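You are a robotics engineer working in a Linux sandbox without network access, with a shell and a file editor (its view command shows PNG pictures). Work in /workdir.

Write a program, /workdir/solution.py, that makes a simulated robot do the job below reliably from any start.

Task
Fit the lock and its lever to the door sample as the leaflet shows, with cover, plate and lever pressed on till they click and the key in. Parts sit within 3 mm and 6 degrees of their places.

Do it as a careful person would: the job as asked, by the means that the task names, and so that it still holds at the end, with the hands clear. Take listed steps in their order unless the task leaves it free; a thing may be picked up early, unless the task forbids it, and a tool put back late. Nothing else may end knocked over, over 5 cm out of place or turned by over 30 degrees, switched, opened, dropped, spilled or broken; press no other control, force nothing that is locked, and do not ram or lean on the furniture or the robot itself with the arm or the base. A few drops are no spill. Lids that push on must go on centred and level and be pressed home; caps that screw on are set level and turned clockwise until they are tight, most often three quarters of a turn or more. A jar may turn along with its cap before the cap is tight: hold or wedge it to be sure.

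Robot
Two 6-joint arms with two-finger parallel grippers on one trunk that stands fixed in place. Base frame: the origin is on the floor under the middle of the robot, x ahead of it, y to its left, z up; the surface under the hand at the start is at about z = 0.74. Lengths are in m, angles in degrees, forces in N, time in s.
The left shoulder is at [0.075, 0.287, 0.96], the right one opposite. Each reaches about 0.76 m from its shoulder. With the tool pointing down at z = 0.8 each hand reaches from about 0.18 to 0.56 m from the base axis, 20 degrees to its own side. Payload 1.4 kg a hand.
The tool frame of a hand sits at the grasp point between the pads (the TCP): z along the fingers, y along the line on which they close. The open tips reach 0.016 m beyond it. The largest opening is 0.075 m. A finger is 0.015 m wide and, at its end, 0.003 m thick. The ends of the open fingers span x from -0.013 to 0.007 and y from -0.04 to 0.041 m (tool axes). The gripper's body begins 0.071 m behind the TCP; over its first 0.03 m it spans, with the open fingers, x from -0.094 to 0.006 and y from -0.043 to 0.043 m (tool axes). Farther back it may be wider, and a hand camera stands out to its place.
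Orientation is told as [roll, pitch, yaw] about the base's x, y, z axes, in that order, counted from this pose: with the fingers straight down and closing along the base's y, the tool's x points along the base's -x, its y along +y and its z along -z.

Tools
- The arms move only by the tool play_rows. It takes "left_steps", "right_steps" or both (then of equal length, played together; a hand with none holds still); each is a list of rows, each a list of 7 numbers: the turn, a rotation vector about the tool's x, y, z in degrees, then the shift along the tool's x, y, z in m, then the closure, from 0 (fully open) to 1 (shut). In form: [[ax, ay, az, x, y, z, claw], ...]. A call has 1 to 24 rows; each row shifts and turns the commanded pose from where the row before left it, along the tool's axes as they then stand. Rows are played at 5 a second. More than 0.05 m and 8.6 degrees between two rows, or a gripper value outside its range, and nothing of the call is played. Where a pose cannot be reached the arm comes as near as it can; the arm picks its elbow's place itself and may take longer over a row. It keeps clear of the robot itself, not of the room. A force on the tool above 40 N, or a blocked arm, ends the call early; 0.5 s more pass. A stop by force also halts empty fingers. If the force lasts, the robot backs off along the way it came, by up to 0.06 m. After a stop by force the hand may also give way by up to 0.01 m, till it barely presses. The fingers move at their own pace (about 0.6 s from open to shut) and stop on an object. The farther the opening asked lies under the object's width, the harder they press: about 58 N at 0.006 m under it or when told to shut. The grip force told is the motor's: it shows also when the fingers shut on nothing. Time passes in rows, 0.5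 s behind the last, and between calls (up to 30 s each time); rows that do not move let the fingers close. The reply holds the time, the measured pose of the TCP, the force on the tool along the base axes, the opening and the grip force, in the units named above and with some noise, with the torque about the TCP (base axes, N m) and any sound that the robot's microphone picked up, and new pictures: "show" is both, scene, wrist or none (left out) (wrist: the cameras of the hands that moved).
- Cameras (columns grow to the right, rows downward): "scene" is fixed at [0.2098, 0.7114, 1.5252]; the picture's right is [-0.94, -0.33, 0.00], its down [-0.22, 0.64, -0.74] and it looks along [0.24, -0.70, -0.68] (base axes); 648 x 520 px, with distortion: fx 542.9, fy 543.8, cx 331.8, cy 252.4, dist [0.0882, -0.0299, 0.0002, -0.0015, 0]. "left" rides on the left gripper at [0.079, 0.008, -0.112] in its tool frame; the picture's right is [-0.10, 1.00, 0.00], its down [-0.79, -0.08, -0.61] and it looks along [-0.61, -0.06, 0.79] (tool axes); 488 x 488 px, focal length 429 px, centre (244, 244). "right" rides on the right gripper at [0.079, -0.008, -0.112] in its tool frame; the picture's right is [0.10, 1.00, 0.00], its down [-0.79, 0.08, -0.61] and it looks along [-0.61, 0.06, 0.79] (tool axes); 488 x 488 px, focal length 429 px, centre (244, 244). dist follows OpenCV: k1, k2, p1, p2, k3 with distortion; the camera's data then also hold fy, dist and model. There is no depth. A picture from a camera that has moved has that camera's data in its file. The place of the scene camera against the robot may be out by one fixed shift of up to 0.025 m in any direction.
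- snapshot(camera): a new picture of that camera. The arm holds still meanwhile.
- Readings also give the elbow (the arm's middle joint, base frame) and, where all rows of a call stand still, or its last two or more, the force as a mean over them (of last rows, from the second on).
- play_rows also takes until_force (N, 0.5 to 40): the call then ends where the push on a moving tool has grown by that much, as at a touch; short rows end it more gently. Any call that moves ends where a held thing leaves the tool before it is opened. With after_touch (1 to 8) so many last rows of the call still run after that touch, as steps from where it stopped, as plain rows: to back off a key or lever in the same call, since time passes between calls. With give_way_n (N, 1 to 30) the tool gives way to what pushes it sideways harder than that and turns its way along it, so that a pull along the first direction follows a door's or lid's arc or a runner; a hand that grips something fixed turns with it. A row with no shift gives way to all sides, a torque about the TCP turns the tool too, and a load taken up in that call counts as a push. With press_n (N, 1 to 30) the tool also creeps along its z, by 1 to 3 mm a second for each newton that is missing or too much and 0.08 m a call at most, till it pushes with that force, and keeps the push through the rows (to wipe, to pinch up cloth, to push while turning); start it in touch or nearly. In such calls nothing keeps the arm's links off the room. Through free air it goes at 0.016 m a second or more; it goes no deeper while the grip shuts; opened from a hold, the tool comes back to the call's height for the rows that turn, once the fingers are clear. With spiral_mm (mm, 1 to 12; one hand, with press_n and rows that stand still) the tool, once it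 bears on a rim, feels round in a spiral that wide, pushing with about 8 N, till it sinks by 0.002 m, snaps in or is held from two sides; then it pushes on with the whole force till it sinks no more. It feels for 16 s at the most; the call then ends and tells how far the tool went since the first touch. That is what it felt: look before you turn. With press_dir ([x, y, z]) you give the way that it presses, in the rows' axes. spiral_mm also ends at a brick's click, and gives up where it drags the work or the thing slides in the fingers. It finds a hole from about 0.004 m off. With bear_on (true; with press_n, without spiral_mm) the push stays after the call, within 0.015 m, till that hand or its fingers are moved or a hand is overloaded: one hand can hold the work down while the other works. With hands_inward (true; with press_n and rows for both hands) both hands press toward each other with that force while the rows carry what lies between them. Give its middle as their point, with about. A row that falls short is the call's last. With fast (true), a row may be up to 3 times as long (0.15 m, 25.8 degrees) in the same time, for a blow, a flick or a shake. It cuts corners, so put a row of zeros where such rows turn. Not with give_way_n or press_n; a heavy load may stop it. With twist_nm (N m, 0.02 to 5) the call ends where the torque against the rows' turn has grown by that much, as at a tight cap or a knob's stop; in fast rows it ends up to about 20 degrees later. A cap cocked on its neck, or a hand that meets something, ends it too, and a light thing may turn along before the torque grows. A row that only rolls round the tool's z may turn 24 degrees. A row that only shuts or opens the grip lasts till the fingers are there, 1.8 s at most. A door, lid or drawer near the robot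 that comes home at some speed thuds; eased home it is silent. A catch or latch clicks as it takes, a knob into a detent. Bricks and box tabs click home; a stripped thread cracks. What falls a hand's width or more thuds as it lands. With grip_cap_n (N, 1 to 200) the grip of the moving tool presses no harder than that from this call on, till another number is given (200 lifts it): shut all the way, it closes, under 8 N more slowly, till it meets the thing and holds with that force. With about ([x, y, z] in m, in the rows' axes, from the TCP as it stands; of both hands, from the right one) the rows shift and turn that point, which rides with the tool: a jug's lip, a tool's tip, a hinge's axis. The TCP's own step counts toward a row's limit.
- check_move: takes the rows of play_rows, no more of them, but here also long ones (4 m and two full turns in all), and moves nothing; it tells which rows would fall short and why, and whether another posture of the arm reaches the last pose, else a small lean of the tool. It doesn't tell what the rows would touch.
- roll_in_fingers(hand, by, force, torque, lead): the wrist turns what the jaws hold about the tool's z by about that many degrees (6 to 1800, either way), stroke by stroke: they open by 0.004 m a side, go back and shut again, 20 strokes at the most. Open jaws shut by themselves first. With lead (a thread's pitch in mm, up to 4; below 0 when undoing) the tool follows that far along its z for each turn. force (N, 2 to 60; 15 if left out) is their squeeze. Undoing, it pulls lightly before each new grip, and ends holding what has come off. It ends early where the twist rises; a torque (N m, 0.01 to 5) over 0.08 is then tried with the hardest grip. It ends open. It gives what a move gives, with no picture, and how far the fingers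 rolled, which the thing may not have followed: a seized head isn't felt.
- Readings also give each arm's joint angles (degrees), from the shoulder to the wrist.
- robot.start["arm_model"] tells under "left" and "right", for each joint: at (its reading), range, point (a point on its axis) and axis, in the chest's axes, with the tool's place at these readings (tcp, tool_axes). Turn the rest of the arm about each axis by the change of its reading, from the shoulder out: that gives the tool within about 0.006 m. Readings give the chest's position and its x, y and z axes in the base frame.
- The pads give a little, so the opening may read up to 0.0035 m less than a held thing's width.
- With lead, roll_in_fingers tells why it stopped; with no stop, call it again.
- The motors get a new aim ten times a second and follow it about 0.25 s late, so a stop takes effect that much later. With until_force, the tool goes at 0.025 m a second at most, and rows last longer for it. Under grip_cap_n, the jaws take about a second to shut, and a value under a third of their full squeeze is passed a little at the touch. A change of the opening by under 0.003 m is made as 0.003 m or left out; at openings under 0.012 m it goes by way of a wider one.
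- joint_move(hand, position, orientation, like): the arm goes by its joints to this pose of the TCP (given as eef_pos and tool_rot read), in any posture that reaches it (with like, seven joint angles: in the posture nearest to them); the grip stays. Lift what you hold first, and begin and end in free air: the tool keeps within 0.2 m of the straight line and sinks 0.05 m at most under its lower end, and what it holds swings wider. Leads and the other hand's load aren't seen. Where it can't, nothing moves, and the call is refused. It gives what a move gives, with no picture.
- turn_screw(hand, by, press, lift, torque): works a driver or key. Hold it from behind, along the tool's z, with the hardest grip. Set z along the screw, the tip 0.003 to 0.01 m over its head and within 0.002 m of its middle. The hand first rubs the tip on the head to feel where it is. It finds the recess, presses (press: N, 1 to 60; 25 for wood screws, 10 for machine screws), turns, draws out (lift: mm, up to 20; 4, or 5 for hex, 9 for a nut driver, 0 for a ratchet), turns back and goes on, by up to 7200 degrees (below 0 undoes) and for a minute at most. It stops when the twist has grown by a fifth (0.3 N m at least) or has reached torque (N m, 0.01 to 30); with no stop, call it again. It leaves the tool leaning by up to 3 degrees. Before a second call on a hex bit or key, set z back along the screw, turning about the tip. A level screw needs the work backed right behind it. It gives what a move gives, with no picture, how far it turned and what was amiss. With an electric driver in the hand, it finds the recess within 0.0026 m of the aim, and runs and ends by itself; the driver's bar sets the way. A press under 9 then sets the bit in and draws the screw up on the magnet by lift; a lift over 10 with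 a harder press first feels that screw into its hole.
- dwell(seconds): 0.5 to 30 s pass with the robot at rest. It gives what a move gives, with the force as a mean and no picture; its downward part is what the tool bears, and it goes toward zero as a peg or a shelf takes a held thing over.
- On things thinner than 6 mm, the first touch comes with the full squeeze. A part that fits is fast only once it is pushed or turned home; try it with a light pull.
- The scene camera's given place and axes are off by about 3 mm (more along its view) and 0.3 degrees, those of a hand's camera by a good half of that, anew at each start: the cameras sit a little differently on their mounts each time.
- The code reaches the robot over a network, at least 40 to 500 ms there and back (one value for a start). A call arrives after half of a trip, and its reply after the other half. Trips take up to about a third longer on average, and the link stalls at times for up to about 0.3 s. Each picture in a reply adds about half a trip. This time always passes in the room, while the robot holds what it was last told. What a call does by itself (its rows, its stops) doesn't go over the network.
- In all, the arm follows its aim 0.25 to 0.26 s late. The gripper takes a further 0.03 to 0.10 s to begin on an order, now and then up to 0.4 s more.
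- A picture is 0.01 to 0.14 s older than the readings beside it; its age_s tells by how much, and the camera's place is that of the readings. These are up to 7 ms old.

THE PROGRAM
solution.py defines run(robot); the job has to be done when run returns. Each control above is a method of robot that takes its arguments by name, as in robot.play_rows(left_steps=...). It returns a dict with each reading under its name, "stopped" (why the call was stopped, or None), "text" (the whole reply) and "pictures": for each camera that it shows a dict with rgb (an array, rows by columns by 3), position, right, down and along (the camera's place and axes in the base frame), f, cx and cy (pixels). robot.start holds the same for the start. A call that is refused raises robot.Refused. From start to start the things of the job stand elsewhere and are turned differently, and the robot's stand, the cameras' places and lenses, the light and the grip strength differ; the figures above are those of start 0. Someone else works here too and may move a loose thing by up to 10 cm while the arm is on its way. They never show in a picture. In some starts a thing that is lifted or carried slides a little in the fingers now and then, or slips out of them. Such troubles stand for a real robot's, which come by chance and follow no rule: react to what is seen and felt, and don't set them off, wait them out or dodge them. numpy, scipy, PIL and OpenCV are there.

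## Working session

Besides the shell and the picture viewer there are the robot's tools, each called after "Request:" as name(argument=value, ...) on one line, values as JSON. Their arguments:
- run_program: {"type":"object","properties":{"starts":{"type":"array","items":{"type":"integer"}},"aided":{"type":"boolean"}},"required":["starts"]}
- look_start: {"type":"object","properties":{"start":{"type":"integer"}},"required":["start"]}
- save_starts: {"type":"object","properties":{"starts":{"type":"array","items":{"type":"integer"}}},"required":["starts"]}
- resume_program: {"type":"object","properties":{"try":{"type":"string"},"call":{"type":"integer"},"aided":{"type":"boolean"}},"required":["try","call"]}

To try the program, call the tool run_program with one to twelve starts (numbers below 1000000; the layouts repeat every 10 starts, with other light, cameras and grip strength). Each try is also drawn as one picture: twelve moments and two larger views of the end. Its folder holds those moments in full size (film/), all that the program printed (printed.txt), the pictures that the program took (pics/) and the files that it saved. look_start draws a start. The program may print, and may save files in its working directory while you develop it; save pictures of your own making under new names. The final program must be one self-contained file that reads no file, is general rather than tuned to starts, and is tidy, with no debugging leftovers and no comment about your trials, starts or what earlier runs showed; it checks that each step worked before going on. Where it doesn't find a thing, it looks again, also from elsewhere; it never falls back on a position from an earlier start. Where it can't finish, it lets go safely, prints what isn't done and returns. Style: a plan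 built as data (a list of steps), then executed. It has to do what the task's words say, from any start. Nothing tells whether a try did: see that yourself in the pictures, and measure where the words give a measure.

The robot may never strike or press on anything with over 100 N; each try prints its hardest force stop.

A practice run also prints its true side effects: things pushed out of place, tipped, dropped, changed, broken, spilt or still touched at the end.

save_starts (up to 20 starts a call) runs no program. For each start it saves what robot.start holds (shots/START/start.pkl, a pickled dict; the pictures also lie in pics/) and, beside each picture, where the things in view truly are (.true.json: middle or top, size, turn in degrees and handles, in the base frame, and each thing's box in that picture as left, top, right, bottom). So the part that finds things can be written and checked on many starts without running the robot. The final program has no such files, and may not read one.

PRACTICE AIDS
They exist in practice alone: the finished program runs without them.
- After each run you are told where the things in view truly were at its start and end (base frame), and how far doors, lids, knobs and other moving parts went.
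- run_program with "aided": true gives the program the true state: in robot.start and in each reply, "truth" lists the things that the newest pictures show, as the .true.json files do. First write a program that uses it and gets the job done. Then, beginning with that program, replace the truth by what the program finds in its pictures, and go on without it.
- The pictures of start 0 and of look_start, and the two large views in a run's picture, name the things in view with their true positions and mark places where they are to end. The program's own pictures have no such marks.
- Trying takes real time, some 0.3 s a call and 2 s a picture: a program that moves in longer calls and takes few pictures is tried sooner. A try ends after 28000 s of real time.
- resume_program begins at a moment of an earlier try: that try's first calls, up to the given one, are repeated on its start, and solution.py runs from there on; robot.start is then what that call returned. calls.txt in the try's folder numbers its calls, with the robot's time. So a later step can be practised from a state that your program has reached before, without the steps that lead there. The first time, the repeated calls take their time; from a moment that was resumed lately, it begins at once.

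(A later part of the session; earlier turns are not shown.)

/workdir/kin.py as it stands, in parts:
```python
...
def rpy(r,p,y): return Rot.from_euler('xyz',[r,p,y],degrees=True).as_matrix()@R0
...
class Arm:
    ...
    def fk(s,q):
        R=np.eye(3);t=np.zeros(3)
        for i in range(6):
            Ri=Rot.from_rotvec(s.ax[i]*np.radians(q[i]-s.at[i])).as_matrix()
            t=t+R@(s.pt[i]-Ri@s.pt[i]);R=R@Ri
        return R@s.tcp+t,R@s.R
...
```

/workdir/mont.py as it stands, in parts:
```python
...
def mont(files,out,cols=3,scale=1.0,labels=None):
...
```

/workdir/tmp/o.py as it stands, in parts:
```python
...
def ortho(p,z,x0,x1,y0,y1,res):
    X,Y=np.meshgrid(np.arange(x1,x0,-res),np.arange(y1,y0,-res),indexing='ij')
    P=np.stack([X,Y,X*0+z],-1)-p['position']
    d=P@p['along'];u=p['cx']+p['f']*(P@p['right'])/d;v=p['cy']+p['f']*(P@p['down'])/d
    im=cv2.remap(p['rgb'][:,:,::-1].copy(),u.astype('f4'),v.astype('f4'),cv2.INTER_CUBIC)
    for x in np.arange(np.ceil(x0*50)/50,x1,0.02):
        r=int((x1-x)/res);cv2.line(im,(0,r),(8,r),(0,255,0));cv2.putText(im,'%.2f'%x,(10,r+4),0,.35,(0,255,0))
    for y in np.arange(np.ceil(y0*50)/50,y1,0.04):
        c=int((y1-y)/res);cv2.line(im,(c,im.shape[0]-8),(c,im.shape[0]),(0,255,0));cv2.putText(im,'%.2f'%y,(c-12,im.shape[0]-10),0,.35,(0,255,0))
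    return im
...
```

View /workdir/tmp/a.png

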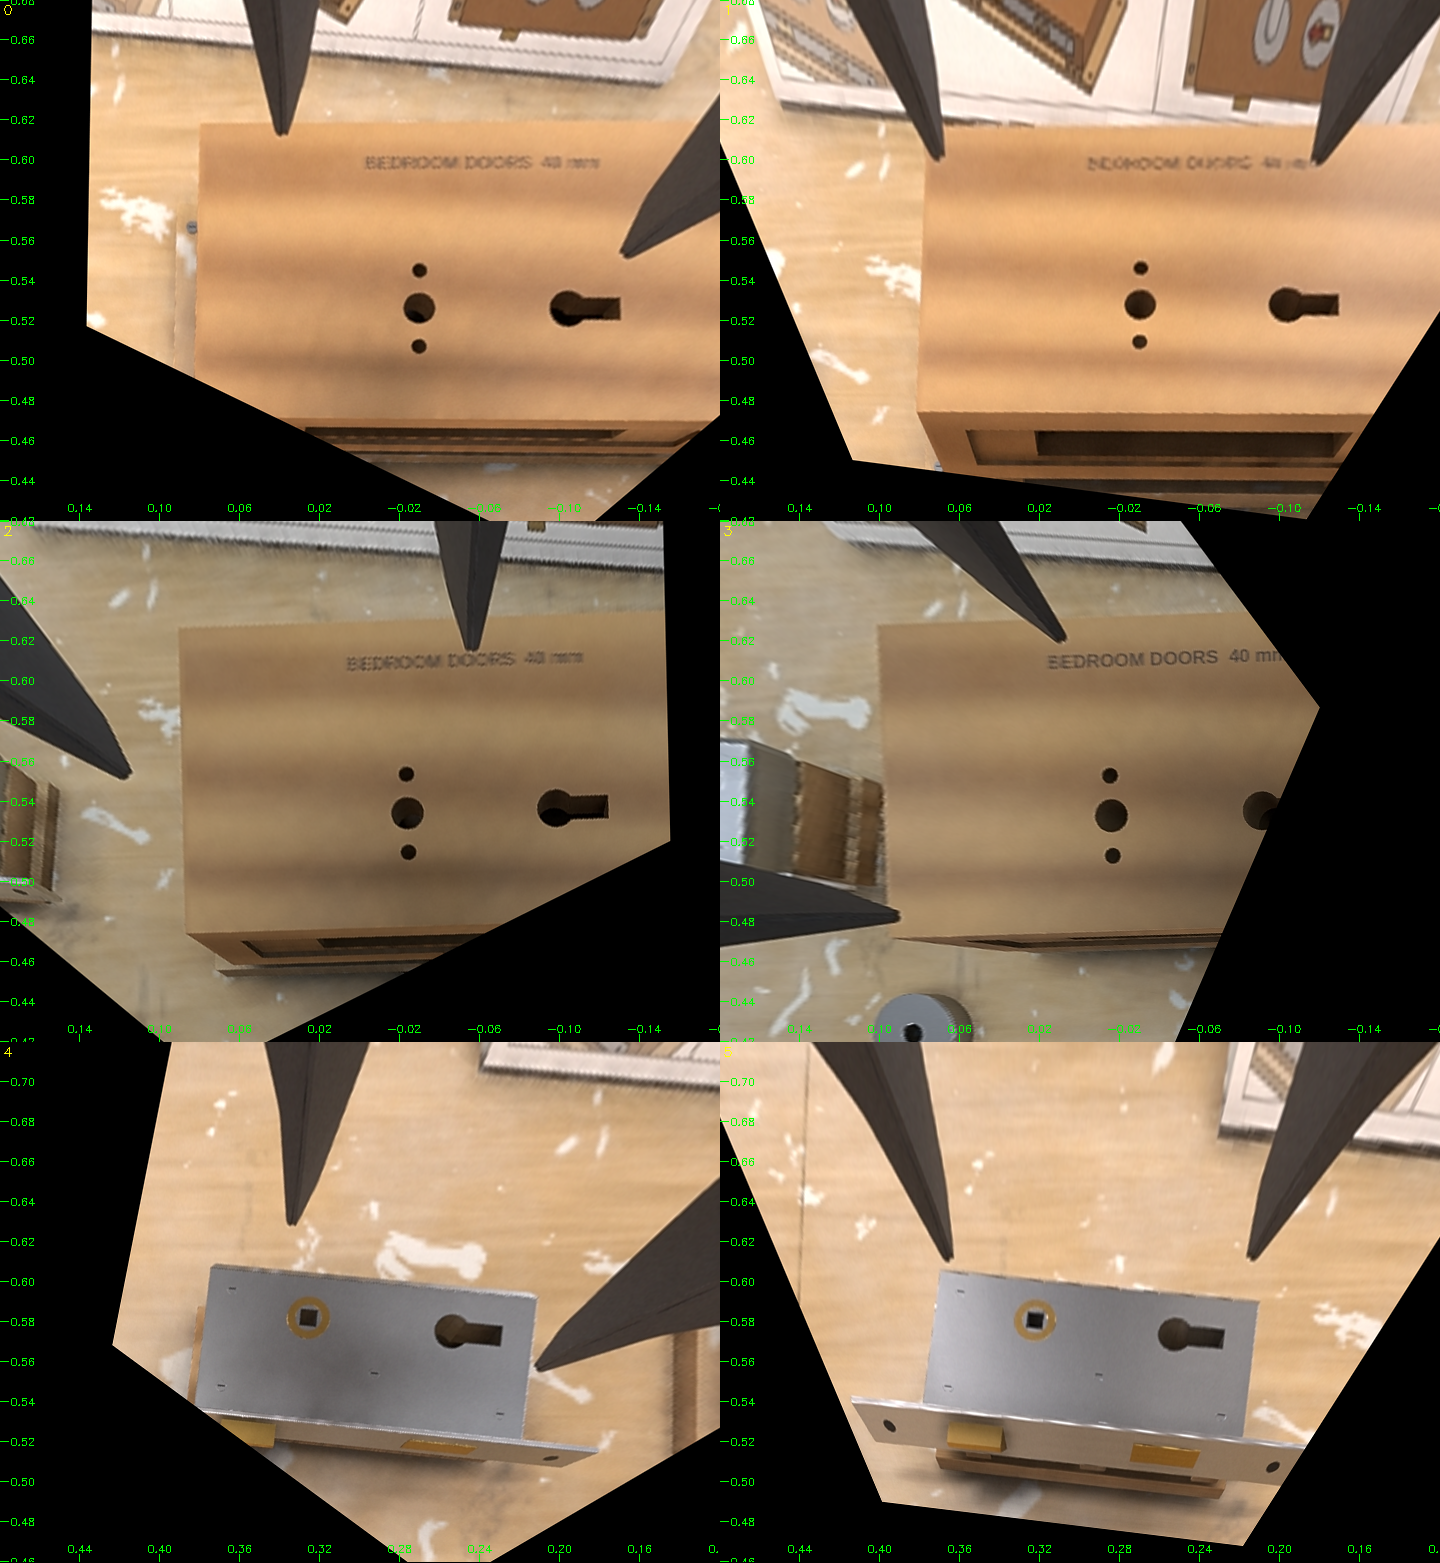

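```bash
cd /workdir; mkdir -p src; cat > src/a_geom.py <<'E'
import numpy as np
import cv2
from scipy.optimize import least_squares
from scipy.spatial import ConvexHull
from scipy.spatial.transform import Rotation

MM = 0.001
X, Y, Z = np.eye(3)


# ---------------------------------------------------------------- poses

def unit(v):
    v = np.asarray(v, float)
    return v / np.linalg.norm(v, axis=-1, keepdims=True)


def rot(vector):
    """The rotation matrix of a rotation vector in radians."""
    return cv2.Rodrigues(np.asarray(vector, float))[0]


def turn(axis, degrees):
    return rot(np.asarray(axis, float) * np.radians(degrees))


def rotvec(matrix):
    return Rotation.from_matrix(matrix[:3, :3]).as_rotvec()


def pose(place=(0, 0, 0), axes=None):
    result = np.eye(4)
    result[:3, 3] = place
    if axes is not None:
        result[:3, :3] = axes
    return result


def flat(x, y, z, yaw):
    return pose((x, y, z), turn(Z, yaw))


def inv(a):
    return pose(-a[:3, :3].T @ a[:3, 3], a[:3, :3].T)


def carry(a, points):
    return np.asarray(points, float) @ a[:3, :3].T + a[:3, 3]


def nudge(six):
    """The pose of a small shift (first three) and turn (last three)."""
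    return pose(six[:3], rot(six[3:6]))


def six_of(a):
    return np.r_[a[:3, 3], rotvec(a)]


def yaw_of(a):
    return np.degrees(np.arctan2(a[1, 0] - a[0, 1], a[0, 0] + a[1, 1]))


def tilt_of(a):
    return np.degrees(np.arccos(np.clip(a[2, 2], -1, 1)))


def wrap(degrees, period=360.0):
    return (degrees + period / 2) % period - period / 2


def shifted(a, by):
    return pose(a[:3, 3] + by, a[:3, :3])


def apart(a, b):
    """The distance and the angle in degrees between two poses."""
    return np.linalg.norm(a[:3, 3] - b[:3, 3]), np.degrees(np.linalg.norm(rotvec(inv(a) @ b)))
E
cat > src/b_shape.py <<'E'


# ---------------------------------------------------------------- shapes

class Shape:
    """A rigid thing as sampled edges, round tubes and convex solids. It is built in millimetres.

    An edge sample holds its place, its direction, the normals of the two faces that meet there
    and a shade: 1 where the inner side of a hole's rim is to be the darker one, else 0.
    """

    def __init__(self):
        self.edges = np.zeros((0, 13))
        self.tubes = []
        self.solids = []
        self.corners = []

    def samples(self, places, directions, first, second, shade=0):
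        count = len(places)
        columns = [np.broadcast_to(v, (count, 3)) for v in (np.asarray(places) * MM, directions, first, second)]
        self.edges = np.vstack([self.edges, np.hstack(columns + [np.full((count, 1), shade)])])

    def line(self, a, b, first, second=None, step=3.0, shade=0):
        a, b = np.array(a, float), np.array(b, float)
        count = max(2, int(np.linalg.norm(b - a) / step + 0.37))
        share = (np.arange(count) + 0.75) / (count + 0.5)
        self.samples(a + share[:, None] * (b - a), unit(b - a), first, first if second is None else second, shade)

    def arc(self, centre, radius, face, wall=False, span=(0, 360), step=2.0, shade=0):
        count = max(10, int(np.radians(span[1] - span[0]) * radius / step + 0.37))
        angles = np.radians(span[0] + (np.arange(count) + 0.5) / count * (span[1] - span[0]))
        out = np.c_[np.cos(angles), np.sin(angles), 0 * angles]
        self.samples(centre + radius * out, np.cross(Z, out), face, out if wall else face, shade)

    def rim(self, points, face, step=3.0, shade=0, closed=True):
        """The rim of a hole or mark in a face, counter-clockwise as seen from outside."""
        for a, b in list(zip(points, points[1:] + points[:1]))[:None if closed else -1]:
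            self.line(a, b, face, step=step, shade=shade)

    def keyhole(self, centre, radius, half_width, length, shade=1, step=1.5):
        """The rim of a cylinder's profile: a round end at the centre and a blade toward -y."""
        gap = np.arcsin(half_width / radius)
        root = -radius * np.cos(gap)
        self.arc(centre, radius, Z, span=(np.degrees(gap) - 90, 270 - np.degrees(gap)), step=step, shade=shade)
        outline = [(-half_width, root, 0), (-half_width, -length, 0), (half_width, -length, 0), (half_width, root, 0)]
        self.rim([np.add(centre, p) for p in outline], Z, step, shade, closed=False)

    def solid(self, points):
        points = np.array(points, float) * MM
        planes = ConvexHull(points).equations
        self.solids.append(planes[np.unique(planes.round(6), axis=0, return_index=True)[1]])
        self.corners.append(points)

    def block(self, low, high):
        self.solid([(x, y, z) for x in (low[0], high[0]) for y in (low[1], high[1]) for z in (low[2], high[2])])

    def box(self, low, high, step=3.0, without=()):
        """A box with its edges, but for those that border on the faces named, as '-z'."""
        ends = np.array([low, high], float)
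        for k in range(3):
            i, j = (k + 1) % 3, (k + 2) % 3
            for u in (0, 1):
                for v in (0, 1):
                    if "-+"[u] + "xyz"[i] in without or "-+"[v] + "xyz"[j] in without:
                        continue
                    a, b = ends.copy()
                    a[i] = b[i] = ends[u, i]
                    a[j] = b[j] = ends[v, j]
                    self.line(a, b, np.eye(3)[i] * (2 * u - 1), np.eye(3)[j] * (2 * v - 1), step)
        self.block(low, high)

    def rod(self, a, b, radius, step=2.0, outline=True):
        a, b = np.array(a, float), np.array(b, float)
        axis = unit(b - a)
        u = unit(np.cross(axis, Y if abs(axis[1]) < 0.9 else X))
        angles = np.arange(20)[:, None] * np.pi / 10
        ring = radius * (np.cos(angles) * u + np.sin(angles) * np.cross(axis, u))
        self.solid(np.vstack([a + ring, b + ring]))
        if outline:
            count = max(2, int(np.linalg.norm(b - a) / step + 0.37))
            share = (np.arange(count)[:, None] + 0.75) / (count + 0.5)
            self.tubes.append(((a + share * (b - a)) * MM, axis, radius * MM))

    def disc(self, radius, low, high, step=2.5):
        self.arc((0, 0, high), radius, Z, wall=True, step=step)
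        self.arc((0, 0, low), radius, -Z, wall=True, step=step)
        self.rod((0, 0, low), (0, 0, high), radius)

    def seen_from(self, eye):
        """Places, directions and shades of the edges and outlines that face the eye."""
        sight = unit(eye - self.edges[:, :3])
        facing = np.maximum((sight * self.edges[:, 6:9]).sum(1), (sight * self.edges[:, 9:12]).sum(1))
        parts = [self.edges[facing > 0.03][:, [0, 1, 2, 3, 4, 5, 12]]]
        for middles, axis, radius in self.tubes:
            across = eye - middles[0]
            across = across - axis * (across @ axis)
            ratio = radius / np.linalg.norm(across)
            if ratio < 0.9:
                for side in (-1, 1):
                    out = ratio * unit(across) + side * np.sqrt(1 - ratio ** 2) * np.cross(axis, unit(across))
                    parts.append(np.c_[middles + radius * out, np.tile(np.r_[axis, 0], (len(middles), 1))])
        return np.vstack(parts)

    def hides(self, points, eye, grow=-0.15 * MM):
        """Which of the points lie behind or in this shape, as seen from the eye."""
        hidden = np.zeros(len(points), bool)
        for planes in self.solids:
            at_point = points @ planes[:, :3].T + planes[:, 3] - grow
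            at_eye = planes[:, :3] @ eye + planes[:, 3] - grow
            with np.errstate(divide="ignore", invalid="ignore"):
                share = at_point / (at_point - at_eye)
            enters = np.where((at_point > 0) & (at_eye <= 0), share, 0).max(1)
            leaves = np.where((at_point <= 0) & (at_eye > 0), share, 1).min(1)
            hidden |= ~((at_point > 0) & (at_eye > 0)).any(1) & (enters < leaves)
        return hidden
E
cat > tmp/dims.py <<'E'
import pickle,sys
for f in ('a_geom','b_shape'): exec(open('/workdir/src/'+f+'.py').read())
sys.path.insert(0,'/workdir');import mont
class Pic:
    def __init__(s,p):
        s.rgb=p['rgb'];s.f=p['f'];s.c=np.array([p['cx'],p['cy']])-0.5
        s.T=pose(p['position'],Rotation.from_matrix(np.c_[p['right'],p['down'],p['along']]).as_matrix())
        s.im=cv2.GaussianBlur(np.sqrt(p['rgb'].astype('f4')+8),(0,0),0.7)
        s.mask=np.ones((488,488),bool)
    def px(s,P): return s.c+s.f*P[:,:2]/P[:,2:]
def fmask(h):
    m=np.ones((488,488),'u1')
    polys=[[(122,188),(138,192),(145,390),(0,488),(0,298),(85,228)],[(345,168),(362,170),(400,222),(488,275),(488,488),(355,400)],[(0,430),(240,380),(488,365),(488,488),(0,488)]]
    for q in polys: cv2.fillPoly(m,[np.array(q)],0)
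    return (m if h=='left' else m[:,::-1])>0
def match(pic,shape,M,rng):
    eye=inv(M)[:3,3]; e=shape.seen_from(eye); idx=np.arange(len(e))
    P=carry(M,e[:,:3]);u=pic.px(P);t=unit(pic.px(carry(M,e[:,:3]+1e-4*e[:,3:6]))-u);n=np.c_[t[:,1],-t[:,0]]
    ok=(P[:,2]>0.03)&(u>4).all(1)&(u<483).all(1)&~shape.hides(e[:,:3],eye)
    ok[ok]=pic.mask[u[ok,1].astype(int),u[ok,0].astype(int)]
    idx,u,t,n,e=idx[ok],u[ok],t[ok],n[ok],e[ok]
    if not len(idx): return idx,u,n,u,np.zeros(0)
    s=np.arange(-rng-1,rng+1.01,0.5)
    prof=0
    for k in (-1.2,0,1.2):
        g=(u+k*t)[:,None]+s[None,:,None]*n[:,None]
        prof=prof+cv2.remap(pic.im,g[...,0].astype('f4'),g[...,1].astype('f4'),cv2.INTER_CUBIC,borderMode=cv2.BORDER_REPLICATE)/3
    d=prof[:,2:]-prof[:,:-2];m=np.linalg.norm(d,axis=2);s=s[1:-1]
    m=np.where((e[:,6:7]>0)&(d.sum(2)>0),0,m)
    pk=(m[:,1:-1]>m[:,2:])&(m[:,1:-1]>=m[:,:-2])
    sc=np.where(pk,m[:,1:-1],0)*np.exp(-0.5*(s[1:-1]/(0.6*rng))**2)
    k=sc.argmax(1)+1;i=np.arange(len(k))
    a,b,c=m[i,k-1],m[i,k],m[i,k+1]
    off=s[k]+0.25*(a-c)/np.minimum(a-2*b+c,-1e-6)
    w=np.clip(b/0.6,0,1)*(sc.max(1)>0.1)
    return idx,u,n,u+np.clip(off,-rng,rng)[:,None]*n,w
def draw(pic,shape,M,k=2,crop=None):
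    idx,u,n,q,w=match(pic,shape,M,2)
    im=cv2.resize(pic.rgb[:,:,::-1].copy(),None,fx=k,fy=k,interpolation=cv2.INTER_CUBIC)
    for a,b,ww in zip(u,q,w):
        cv2.circle(im,tuple(((a+.5)*k*8-4).astype(int)),8,(0,255,0) if ww>0 and np.linalg.norm(a-b)<.6 else (0,0,255),-1,cv2.LINE_AA,3)
    if crop:
        c=((u.min(0)+u.max(0))/2*k).astype(int);x0=np.clip(c[0]-crop[0]//2,0,488*k-crop[0]);y0=np.clip(c[1]-crop[1]//2,0,488*k-crop[1])
        return im[y0:y0+crop[1],x0:x0+crop[0]]
    return im[:280*k]
def fit1(pic,shape,M,rngs=(14,10,7,5,3,2,2),prior=(0.02,0.05)):
    M0=M
    for rng in rngs:
        idx,u,n,q,w=match(pic,shape,M,rng); P=shape.seen_from(inv(M)[:3,3])[idx,:3]
        def f(x):
            r=w*((pic.px(carry(M@nudge(x),P))-q)*n).sum(1)/(0.15*rng)
            return np.r_[r/(1+r*r)**.4,six_of(inv(M0)@M@nudge(x))/np.repeat(prior,3)]
        M=M@nudge(least_squares(f,np.zeros(6),x_scale=0.001,max_nfev=15).x)
    r=np.abs(((u-q)*n).sum(1))
    return M,np.mean((r<0.6)&(w>0))
def search(pic,shape,M,rng=30,yaws=(0,)):
    best=(-1,M)
    gx=cv2.GaussianBlur(cv2.Sobel(pic.im,-1,1,0).sum(2),(0,0),1.5);gy=cv2.GaussianBlur(cv2.Sobel(pic.im,-1,0,1).sum(2),(0,0),1.5)
    for yw in yaws:
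      M1=M@flat(0,0,0,yw);e=shape.seen_from(inv(M1)[:3,3]);e=e[~shape.hides(e[:,:3],inv(M1)[:3,3])]
      for dx in np.arange(-rng,rng+1,1.5):
        for dy in np.arange(-rng,rng+1,1.5):
            N=M1@pose((dx*MM,dy*MM,0));u=pic.px(carry(N,e[:,:3]));t=unit(pic.px(carry(N,e[:,:3]+1e-4*e[:,3:6]))-u)
            ok=(u>1).all(1)&(u<486).all(1);ui=u[ok].round().astype(int);g=(gx[ui[:,1],ui[:,0]]*t[ok,1]-gy[ui[:,1],ui[:,0]]*t[ok,0])*pic.mask[ui[:,1],ui[:,0]]
            sc=np.where(e[ok,6]>0,3*np.clip(-g,0,8),np.clip(abs(g),0,4)).sum()
            if sc>best[0]: best=(sc,N)
    return best[1]
def fitdims(build,D,free,pics,Ms,its=(3,2,2,1.5)):
    D=dict(D);Ms=list(Ms)
    for rng in its:
        sh=build(D);rows=[];rhs=[];nd=len(free)
        var=[build({**D,k:D[k]+1e-4}) for k in free]
        for j,(pic,M) in enumerate(zip(pics,Ms)):
            idx,u,n,q,w=match(pic,sh,M,rng);eye=inv(M)[:3,3];e=sh.seen_from(eye);P=e[idx,:3]
            r=((u-q)*n).sum(1);w=w/np.sqrt(1+(r/0.4)**2)
            J=np.zeros((len(r),nd+6*len(pics)))
            for k,v in enumerate(var):
                e2=v.seen_from(eye)
                if len(e2)==len(e): J[:,k]=((pic.px(carry(M,e2[idx,:3]))-u)*n).sum(1)/1e-4
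            for k in range(6): J[:,nd+6*j+k]=((pic.px(carry(M@nudge(np.eye(6)[k]*1e-6),P))-u)*n).sum(1)/1e-6
            rows.append(J*w[:,None]);rhs.append(-r*w)
        J=np.vstack(rows);H=J.T@J+np.diag(np.r_[np.ones(nd)*.1,np.ones(6*len(pics))*100]);x=np.linalg.solve(H,J.T@np.concatenate(rhs))
        for k,name in enumerate(free): D[name]+=x[k]
        Ms=[M@nudge(x[nd+6*j:nd+6*j+6]) for j,M in enumerate(Ms)]
    sd=np.sqrt(np.diag(np.linalg.inv(H)))*0.3
    print(' '.join('%s=%.2f(%.2f)'%(k,D[k],sd[i]) for i,k in enumerate(free)))
    return D,Ms
st,log=pickle.load(open('/workdir/runs/004_start0/log.pkl','rb'))
pics=[Pic(r['pic']) for r in log]
for p,r in zip(pics,log): p.mask=fmask(r['hand'])
E
cat > tmp/d_door.py <<'E'
exec(open('/workdir/tmp/dims.py').read())
def door(d):
    s=Shape();f=-d['front']
    s.box((f,-d['yr'],-d['th']),(d['back'],d['yl'],0),step=5)
    s.arc((0,0,0),d['r'],Z,shade=1,step=1.5)
    for k in(-1,1): s.arc((k*d['px'],0,0),d['pr'],Z,shade=1,step=1.5)
    s.keyhole((0,-d['ky'],0),d['kr'],d['kw'],d['kl'])
    m=-d['th']/2
    s.rim([(f,d['fl'],m-d['fh']),(f,-d['fr'],m-d['fh']),(f,-d['fr'],m+d['fh']),(f,d['fl'],m+d['fh'])],-X,4)
    g=f+d['fd']
    s.rim([(g,d['ml'],m+d['mh']),(g,d['ml'],m-d['mh']),(g,-d['mr'],m-d['mh']),(g,-d['mr'],m+d['mh'])],-X,4,shade=1,closed=False)
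    s.solids.pop();s.block((g,-d['yr'],-d['th']),(d['back'],d['yl'],0));s.block((f,-d['yr'],m+d['fh']),(g,d['yl'],0));s.block((f,-d['yr'],-d['th']),(g,d['yl'],m-d['fh']))
    return s
D=dict(front=55,back=95,yl=110,yr=170,th=40,r=8,px=19,pr=4,ky=72,kr=9,kw=5.5,kl=26,fl=85,fr=151,fh=10.5,fd=3,ml=50,mr=116,mh=8)
ids=[1,2,3,4,5,6,7,8,20,21,22,23,24,25]
sh=door(D);Ms=[]
for i in ids:
    M=search(pics[i],sh,inv(pics[i].T)@flat(0.53,-0.025,0.8,0),15)
    M,q=fit1(pics[i],sh,M,(6,5,4,3,3,2));Ms.append(M)
P=[pics[i] for i in ids]
D,Ms=fitdims(door,D,[k for k in D if k!='ky'],P,Ms,(5,4,3,3,2,2,1.5))
for i,M in zip(ids,Ms):
    W=pics[i].T@M;print(i,W[:3,3].round(4),np.degrees(rotvec(W)).round(2))
mont.mont([draw(pics[i],door(D),Ms[ids.index(i)]) for i in (2,7,8,20)],'tmp/a.png',2,1)
pickle.dump((ids,Ms),open('tmp/doorMs.pkl','wb'))
E
time python3 tmp/d_door.py
```

```text
front=55.09(0.03) back=94.11(0.07) yl=110.00(0.06) yr=168.93(0.12) th=39.70(0.04) r=7.68(0.01) px=19.00(0.02) pr=3.49(0.01) kr=8.84(0.02) kw=5.47(0.02) kl=25.02(0.05) fl=85.34(0.10) fr=147.34(0.76) fh=10.59(0.01) fd=3.21(0.02) ml=51.31(0.10) mr=113.10(0.10) mh=7.55(0.03)
1 [ 0.5235 -0.0276  0.8046] [-1.32  1.44 -1.  ]
2 [ 0.5257 -0.0295  0.802 ] [-0.89  1.61 -1.2 ]
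3 [ 0.5253 -0.0277  0.8063] [-1.31  1.28 -1.28]
4 [ 0.5253 -0.028   0.8053] [-1.34  1.44 -1.37]
5 [ 0.5256 -0.0281  0.8082] [-1.43  0.93 -1.35]
6 [ 0.5359 -0.0339  0.7979] [-0.9  -0.68 -1.28]
7 [ 0.5274 -0.0314  0.8007] [-0.47  1.39 -1.48]
8 [ 0.5289 -0.0288  0.8019] [-0.76  1.57 -1.24]
20 [ 0.5334 -0.0255  0.8049] [ 1.35 -0.1   1.24]
21 [ 0.5344 -0.0216  0.8016] [-0.06 -1.59  1.93]
22 [ 0.528  -0.0224  0.808 ] [-0.77  0.22  1.69]
23 [ 0.5283 -0.0232  0.8075] [-0.44 -0.32  1.65]
24 [ 0.5434 -0.0174  0.7965] [ 1.51 -2.1   2.61]
25 [ 0.5277 -0.0251  0.8077] [-0.31 -0.53  1.48]
real	0m3.399s
user	0m3.701s
sys	0m0.287s
```

View /workdir/tmp/a.png

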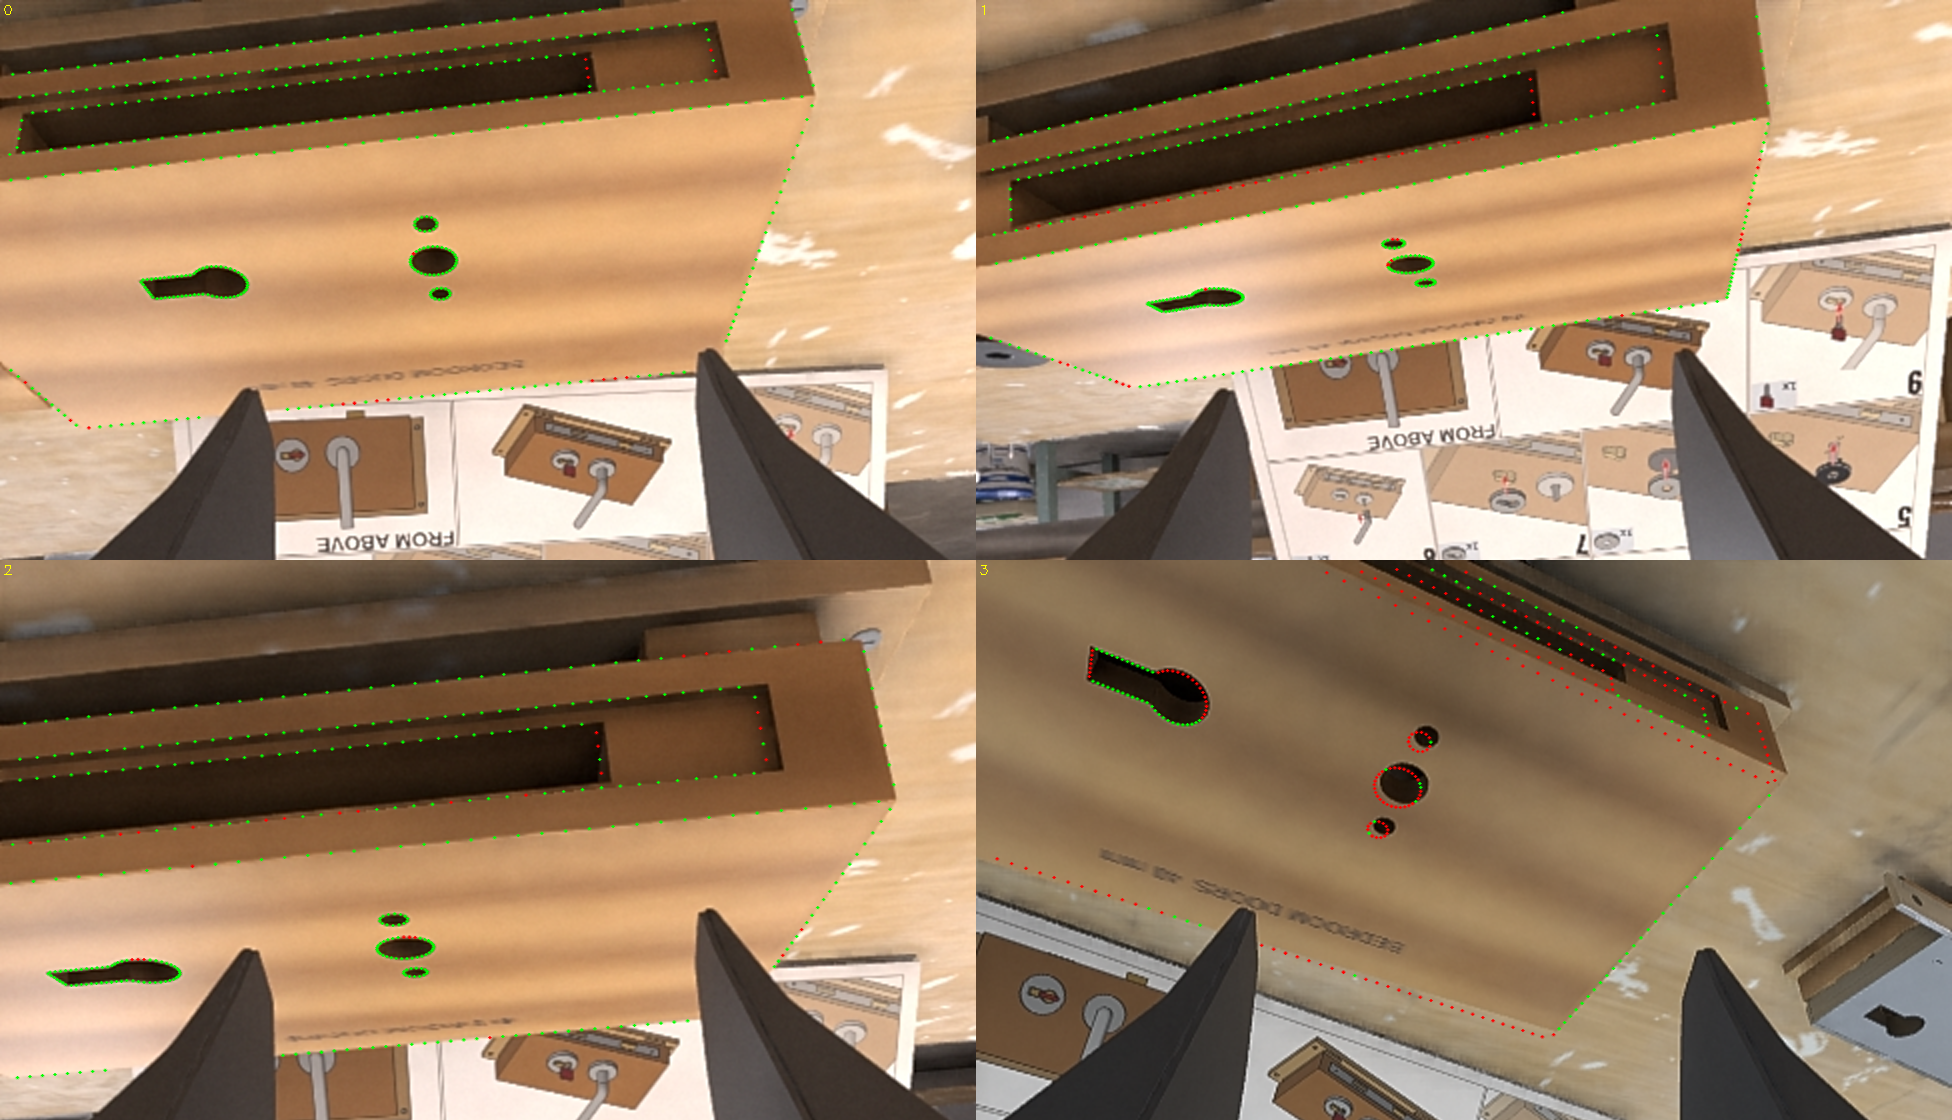

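```bash
cd /workdir; cat >> tmp/dims.py <<'E'
def multi(pic,sh,M,n=20,sd=(0.002,0.012),rngs=(7,5,3,2)):
    g=np.random.default_rng(0);best=(M,-1)
    for k in range(n):
        r=fit1(pic,sh,M@nudge(g.normal(size=6)*np.repeat(sd,3)*(k>0)),rngs)
        if r[1]>best[1]: best=r
    return best
E
python3 - <<'E'
s=open('/workdir/tmp/d_door.py').read()
s=s.replace("r=8,px=19,pr=4","r=7.7,px=19,pr=3.5").replace("kl=26,fl=85,fr=151","kl=25,fl=88,fr=148").replace("ml=50,mr=116,mh=8","ml=53,mr=113,mh=7.6")
s=s.replace("""M=search(pics[i],sh,inv(pics[i].T)@flat(0.53,-0.025,0.8,0),15)
    M,q=fit1(pics[i],sh,M,(6,5,4,3,3,2));Ms.append(M)""","""W=pose((.5255,-.028,.805),rot(np.radians([-1.2,1.4,-1.2]))) if i<20 else pose((.528,-.023,.8075),rot(np.radians([-.5,-.2,1.6])))
    M,q=multi(pics[i],sh,inv(pics[i].T)@W);Ms.append(M);print(i,round(q,2),end=';')""").replace("(5,4,3,3,2,2,1.5)","(3,2,2,1.5)")
open('/workdir/tmp/d_door.py','w').write(s)
E
python3 tmp/d_door.py
cat > tmp/d_lock.py <<'E'
exec(open('/workdir/tmp/dims.py').read())
def lock(d):
    s=Shape();f=-d['front'];h=d['h']
    s.box((f,-d['fr'],-d['fh']),(f+d['ft'],d['fl'],d['fh']),step=4)
    s.box((f+d['ft'],-d['cr'],-h),(d['back'],d['cl'],h),step=4,without=('-x',))
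    s.keyhole((0,-d['ky'],h),d['kr'],d['kw'],d['kl'])
    s.arc((0,0,h),d['r'],Z,step=2)
    q=d['q'];s.rim([(-q,-q,h),(q,-q,h),(q,q,h),(-q,q,h)],Z,1.5,1)
    a=d['dh'];s.rim([(f,-d['d0'],-a),(f,-d['d1'],-a),(f,-d['d1'],a),(f,-d['d0'],a)],-X,2)
    s.line((f,d['l0'],d['lh']),(f,d['l1'],d['lh']),Z,Z,2)
    s.line((f-d['lp'],d['l0'],d['lh']),(f-d['lp'],d['l1'],d['lh']),Z,Z,2)
    s.block((f-d['lp'],d['l0'],-6),(f,d['l1'],6))
    for y in (d['s0'],-d['s1']):
        t=np.radians(np.arange(12)*30)[:,None];o=np.cos(t)*Y+np.sin(t)*Z
        s.samples(np.array([f,y,0])+d['sr']*o,np.cross(-X,o),-X,-X,1)
    return s
D=dict(front=55,fr=147.5,fl=87.5,fh=10,ft=3,cr=112.5,cl=52.5,h=7,back=25,ky=72,kr=9,kw=5.5,kl=25,r=10.5,q=4.4,dh=4,d0=52,d1=88,l0=9,l1=38,lh=5,lp=11,s0=74,s1=134,sr=3)
ids=[13,14,15,16]
sh=lock(D);Ms=[]
for i in ids:
    M=search(pics[i],sh,inv(pics[i].T)@flat(0.585,0.325,0.774,-6),15)
    M,q=multi(pics[i],sh,M);Ms.append(M);print(q)
D,Ms=fitdims(lock,D,[k for k in D if k not in('ky',)],[pics[i] for i in ids],Ms,(4,4,3,3,2,2,1.5))
for i,M in zip(ids,Ms):
    W=pics[i].T@M;print(i,W[:3,3].round(4),np.degrees(rotvec(W)).round(2))
mont.mont([draw(pics[i],lock(D),Ms[ids.index(i)]) for i in ids],'tmp/a.png',2,1)
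pickle.dump((ids,Ms),open('tmp/lockMs.pkl','wb'))
E
python3 tmp/d_lock.py
```

```text
1 0.91;2 0.94;3 0.91;4 0.95;5 0.88;6 0.87;7 0.84;8 0.85;20 0.97;21 0.91;22 0.96;23 0.9;24 0.88;25 0.96;front=55.15(0.02) back=94.06(0.06) yl=109.98(0.05) yr=169.10(0.11) th=39.64(0.03) r=7.68(0.01) px=18.98(0.02) pr=3.52(0.01) kr=8.92(0.01) kw=5.45(0.02) kl=25.00(0.04) fl=88.58(0.06) fr=147.09(0.76) fh=10.59(0.01) fd=3.20(0.02) ml=53.17(0.05) mr=113.02(0.09) mh=7.54(0.03)
1 [ 0.5236 -0.0277  0.8046] [-1.28  1.45 -0.98]
2 [ 0.5256 -0.0295  0.8021] [-0.88  1.63 -1.19]
3 [ 0.5254 -0.0277  0.8063] [-1.29  1.27 -1.26]
4 [ 0.5253 -0.028   0.8053] [-1.33  1.45 -1.36]
5 [ 0.5257 -0.0281  0.8082] [-1.42  0.93 -1.35]
6 [ 0.5275 -0.0275  0.8055] [-0.97  1.09 -1.33]
7 [ 0.5274 -0.0314  0.8008] [-0.44  1.39 -1.43]
8 [ 0.5289 -0.0288  0.802 ] [-0.75  1.58 -1.23]
20 [ 0.5289 -0.0249  0.8078] [-0.7   0.14  1.41]
21 [ 0.529  -0.0242  0.8082] [-0.67  0.03  1.48]
22 [ 0.5281 -0.0225  0.808 ] [-0.76  0.21  1.69]
23 [ 0.5283 -0.0231  0.8074] [-0.4  -0.33  1.65]
24 [ 0.5292 -0.0235  0.8078] [-0.92 -0.29  1.29]
25 [ 0.5277 -0.025   0.8077] [-0.32 -0.59  1.47]
0.6201550387596899
0.6641414141414141
0.5986547085201793
0.6108695652173913
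front=54.23(0.08) fr=147.85(0.14) fl=87.87(0.12) fh=9.57(0.02) ft=2.83(0.03) cr=112.01(0.07) cl=52.17(0.06) h=8.64(0.11) back=23.08(0.05) kr=8.59(0.03) kw=5.15(0.03) kl=24.61(0.07) r=10.58(0.02) q=4.06(0.03) dh=4.55(0.03) d0=52.00(0.95) d1=88.55(0.31) l0=9.00(0.95) l1=38.00(0.95) lh=5.29(0.07) lp=11.11(0.07) s0=73.71(0.11) s1=133.70(0.11) sr=2.76(0.03)
13 [0.5849 0.3235 0.7658] [-1.4   0.95 -6.6 ]
14 [0.5841 0.3254 0.7676] [-1.2   0.98 -6.43]
15 [0.5869 0.3232 0.7655] [-0.91  1.53 -7.18]
16 [0.5885 0.3224 0.7639] [-0.41  1.88 -7.42]
```

View /workdir/tmp/a.png

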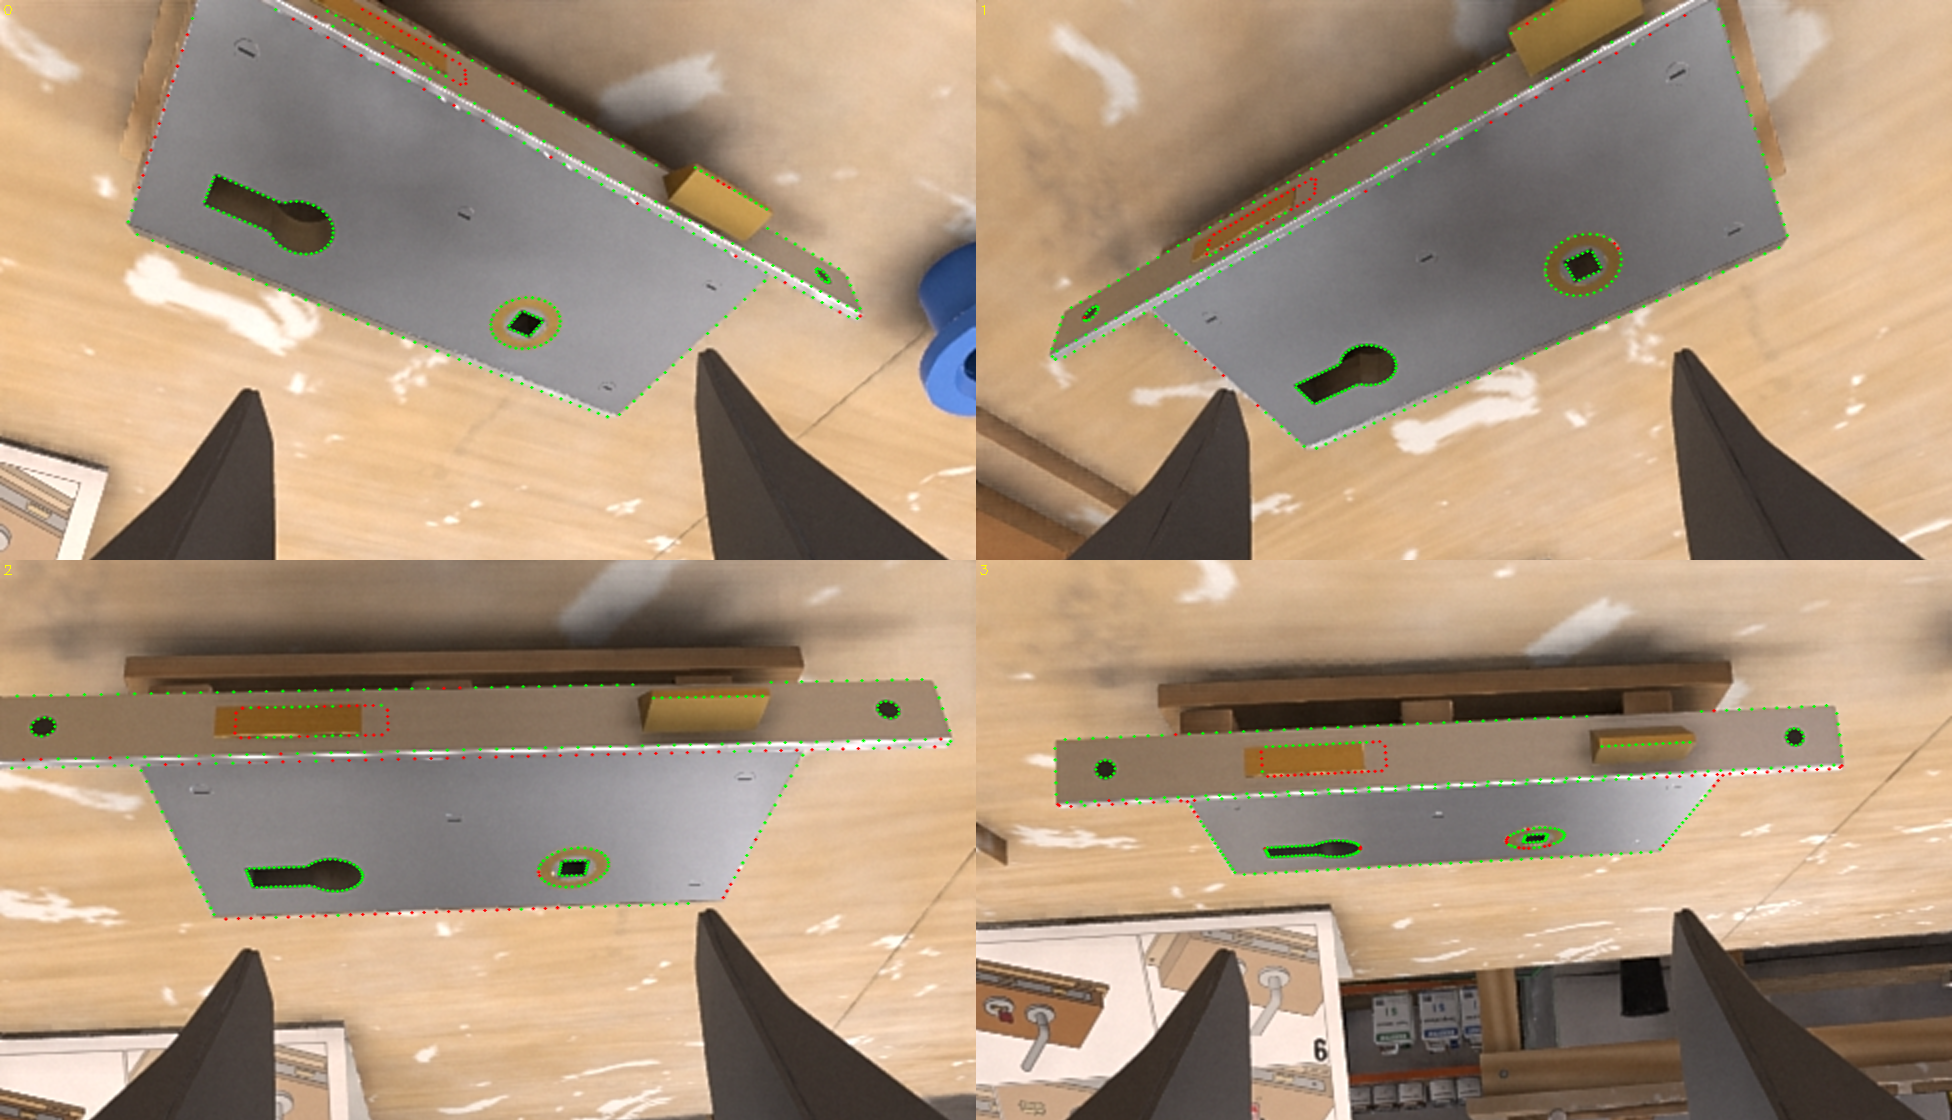

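```bash
cd /workdir; for g in 1.0 1.5 2.2; do sed "s|^ids=|for p in pics: p.im=cv2.GaussianBlur((p.rgb.astype('f4')/128)**$g*8/$g,(0,0),0.7)\nids=|; s|doorMs|doorMs$g|" tmp/d_door.py > tmp/x.py; python3 tmp/x.py | head -1; done
cat > tmp/cal0.py <<'E'
exec(open('/workdir/tmp/dims.py').read())
from kin import Arm,rpy
ids,Ms=pickle.load(open('tmp/doorMs1.0.pkl','rb'))
arms={h:Arm(st,h) for h in('left','right')}
for i in ids:
    r=log[i];h=r['hand'];q=np.array(r[h+'_joint angles'])[[0,1,3,4,5,6]]
    T=pose(r[h+'_eef_pos'],rpy(*r[h+'_tool_rot']));F=pose(*arms[h].fk(q))
    print(i,q,(six_of(inv(T)@F)*[1e3,1e3,1e3,57.3,57.3,57.3]).round(2),(six_of(inv(T)@pics[i].T)*[1e3,1e3,1e3,57.3,57.3,57.3]).round(2))
def res(x,show=False):
    W=flat(*x[:4]);out=[]
    for i,M in zip(ids,Ms):
        r=log[i];h=r['hand'];q=np.array(r[h+'_joint angles'])[[0,1,3,4,5,6]];p=x[4:][(h=='right')*14:][:14]
        dq=p[:6].copy();F=pose(*arms[h].fk(q));rad=np.hypot(F[0,3]-.06,abs(F[1,3])-.3)
        C=pose(*arms[h].fk(q+dq))@inv(F)@pics[i].T@nudge(p[6:12]*[1e-3,1e-3,1e-3,1/57.3,1/57.3,1/57.3])
        e=six_of(inv(W)@C@M)*[1e3,1e3,1e3,57.3,57.3,57.3]
        if show: print(i,e.round(2))
        out.append(e/[.4,.4,.4,.15,.15,.15])
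    return np.r_[np.concatenate(out),x[4:]/np.tile([2]*6+[1.5]*3+[.2]*3+[1,1],2)]
s=least_squares(res,np.r_[.527,-.026,.805,0,np.zeros(28)]);res(s.x,True);print(s.x[:4],s.x[4:].reshape(2,-1).round(2))
E
python3 tmp/cal0.py
```

```text
1 0.96;2 0.93;3 0.92;4 0.97;5 0.89;6 0.87;7 0.92;8 0.86;20 0.98;21 0.91;22 0.96;23 0.9;24 0.87;25 0.96;front=55.11(0.02) back=94.03(0.05) yl=109.89(0.05) yr=169.03(0.10) th=39.61(0.03) r=7.72(0.01) px=18.97(0.02) pr=3.58(0.01) kr=9.00(0.01) kw=5.54(0.02) kl=25.04(0.04) fl=88.51(0.05) fr=147.24(0.76) fh=10.61(0.01) fd=3.20(0.02) ml=53.15(0.05) mr=112.99(0.09) mh=7.57(0.03)
1 0.96;2 0.94;3 0.9;4 0.97;5 0.89;6 0.85;7 0.94;8 0.85;20 0.98;21 0.9;22 0.94;23 0.9;24 0.85;25 0.97;front=55.08(0.02) back=94.03(0.05) yl=109.83(0.05) yr=168.94(0.10) th=39.57(0.03) r=7.77(0.01) px=18.96(0.02) pr=3.65(0.01) kr=9.06(0.01) kw=5.62(0.02) kl=25.09(0.04) fl=88.48(0.05) fr=147.63(0.76) fh=10.63(0.01) fd=3.20(0.02) ml=53.15(0.05) mr=113.00(0.09) mh=7.61(0.03)
1 0.97;2 0.95;3 0.88;4 0.92;5 0.87;6 0.86;7 0.91;8 0.82;20 0.97;21 0.86;22 0.9;23 0.9;24 0.8;25 0.93;front=55.06(0.02) back=94.06(0.05) yl=109.78(0.05) yr=168.83(0.10) th=39.55(0.03) r=7.82(0.01) px=18.96(0.02) pr=3.71(0.01) kr=9.12(0.01) kw=5.69(0.02) kl=25.16(0.04) fl=88.46(0.05) fr=147.52(0.81) fh=10.66(0.01) fd=3.21(0.02) ml=53.16(0.05) mr=113.05(0.09) mh=7.66(0.03)
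1 [35.2 54.4 29.4 81.4 93.5 14.8] [-0.1   0.04  0.23  0.    0.01  0.08] [  79.82    7.76 -111.5   -28.31  -31.36   91.83]
2 [ 44.2  32.7  76.   49.4 110.   40. ] [ 0.2   0.48  0.49 -0.05 -0.02 -0.04] [  80.36    7.92 -111.69  -28.43  -31.38   91.8 ]
3 [33.7 55.3 44.2 60.2 91.4  3.4] [ 0.43  0.18  0.63 -0.05  0.05 -0.03] [  79.91    7.06 -111.54  -28.46  -31.33   91.78]
4 [ 36.3  62.6  29.9  70.7 101.6  34.5] [ 0.31 -0.11  0.47 -0.02  0.08 -0.07] [  79.91    7.42 -111.7   -28.37  -31.29   91.78]
5 [ 26.8  38.3  74.3  42.2  74.2 -29.3] [-0.03  0.12 -0.06 -0.01  0.04 -0.05] [  79.51    7.14 -111.67  -28.35  -31.35   91.75]
6 [34.  43.4 72.3 34.3 91.7  3.3] [-0.64  0.44  0.02 -0.   -0.14 -0.01] [  79.96    7.45 -111.52  -28.39  -31.42   91.75]
7 [ 47.1  16.4 113.8  11.6 114.8  27.9] [ 0.03  0.37  0.06 -0.09  0.01 -0.03] [  80.12    7.25 -112.09  -28.41  -31.36   91.79]
8 [ 42.7  36.   89.8  26.5 113.   36.8] [-0.15  0.13  0.47 -0.05 -0.01 -0.06] [  80.07    7.15 -111.63  -28.41  -31.39   91.8 ]
20 [33.6 47.5 42.5 74.8 93.1 12.6] [ 0.25  0.1   0.43  0.02  0.11 -0.03] [  79.08   -8.1  -112.67  -30.56  -27.67   81.14]
21 [31.9 51.2 52.1 56.8 90.7  1.8] [ 0.42 -0.17  0.38 -0.05 -0.01  0.02] [  79.76   -8.   -112.45  -30.62  -27.7    81.14]
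22 [ 34.5  56.1  42.4  64.6 101.1  32.8] [ 0.44  0.27  0.11  0.    0.08 -0.11] [  79.5    -8.11 -112.61  -30.5   -27.66   81.15]
23 [ 24.5  36.   77.9  41.3  73.3 -31.5] [ 0.07 -0.28 -0.02  0.01  0.01  0.06] [  79.31   -7.65 -112.59  -30.62  -27.67   81.16]
24 [32.1 40.9 77.  32.5 90.9  1.6] [ 0.27 -0.01  0.36 -0.04 -0.01 -0.05] [  79.64   -7.93 -112.75  -30.59  -27.72   81.12]
25 [ 24.   57.7  28.7  82.   73.6 -54.3] [-0.24  0.01 -0.03  0.01 -0.09  0.01] [  79.39   -7.42 -112.53  -30.6   -27.73   81.17]
1 [ 0.7   1.28 -0.61  0.    0.04 -0.  ]
2 [ 0.28 -0.02  0.05 -0.06  0.02 -0.04]
3 [-0.42 -0.55  0.25 -0.05 -0.01 -0.11]
4 [-0.52 -0.89  0.05 -0.12 -0.01 -0.32]
5 [-0.29  0.07  0.38 -0.1   0.02 -0.07]
6 [ 0.05  0.12  0.02  0.04 -0.07  0.1 ]
7 [-0.08 -0.07  0.1  -0.01  0.03  0.16]
8 [ 0.28  0.23 -0.27  0.    0.06  0.1 ]
20 [ 1.09 -1.21 -0.19 -0.06  0.11 -0.13]
21 [ 0.23 -0.33  0.09  0.06  0.12 -0.01]
22 [-0.59  1.08 -0.27  0.05  0.04  0.2 ]
23 [-0.43  0.65  0.3   0.2   0.16  0.25]
24 [-0.16  0.1   0.3  -0.   -0.08 -0.09]
25 [-0.13 -0.45 -0.19  0.02 -0.21 -0.04]
[ 0.53204465 -0.02291522  0.80346874 -0.16217172] [[ 0.33 -0.03  0.96 -1.27  2.05  0.58  1.41  1.   -0.09 -0.03  0.06 -0.02
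  -0.   -0.  ]
 [-0.13  0.37  0.32 -0.95 -0.07  1.61 -1.17  0.07  1.15 -0.02 -0.06  0.04
   0.    0.  ]]
```

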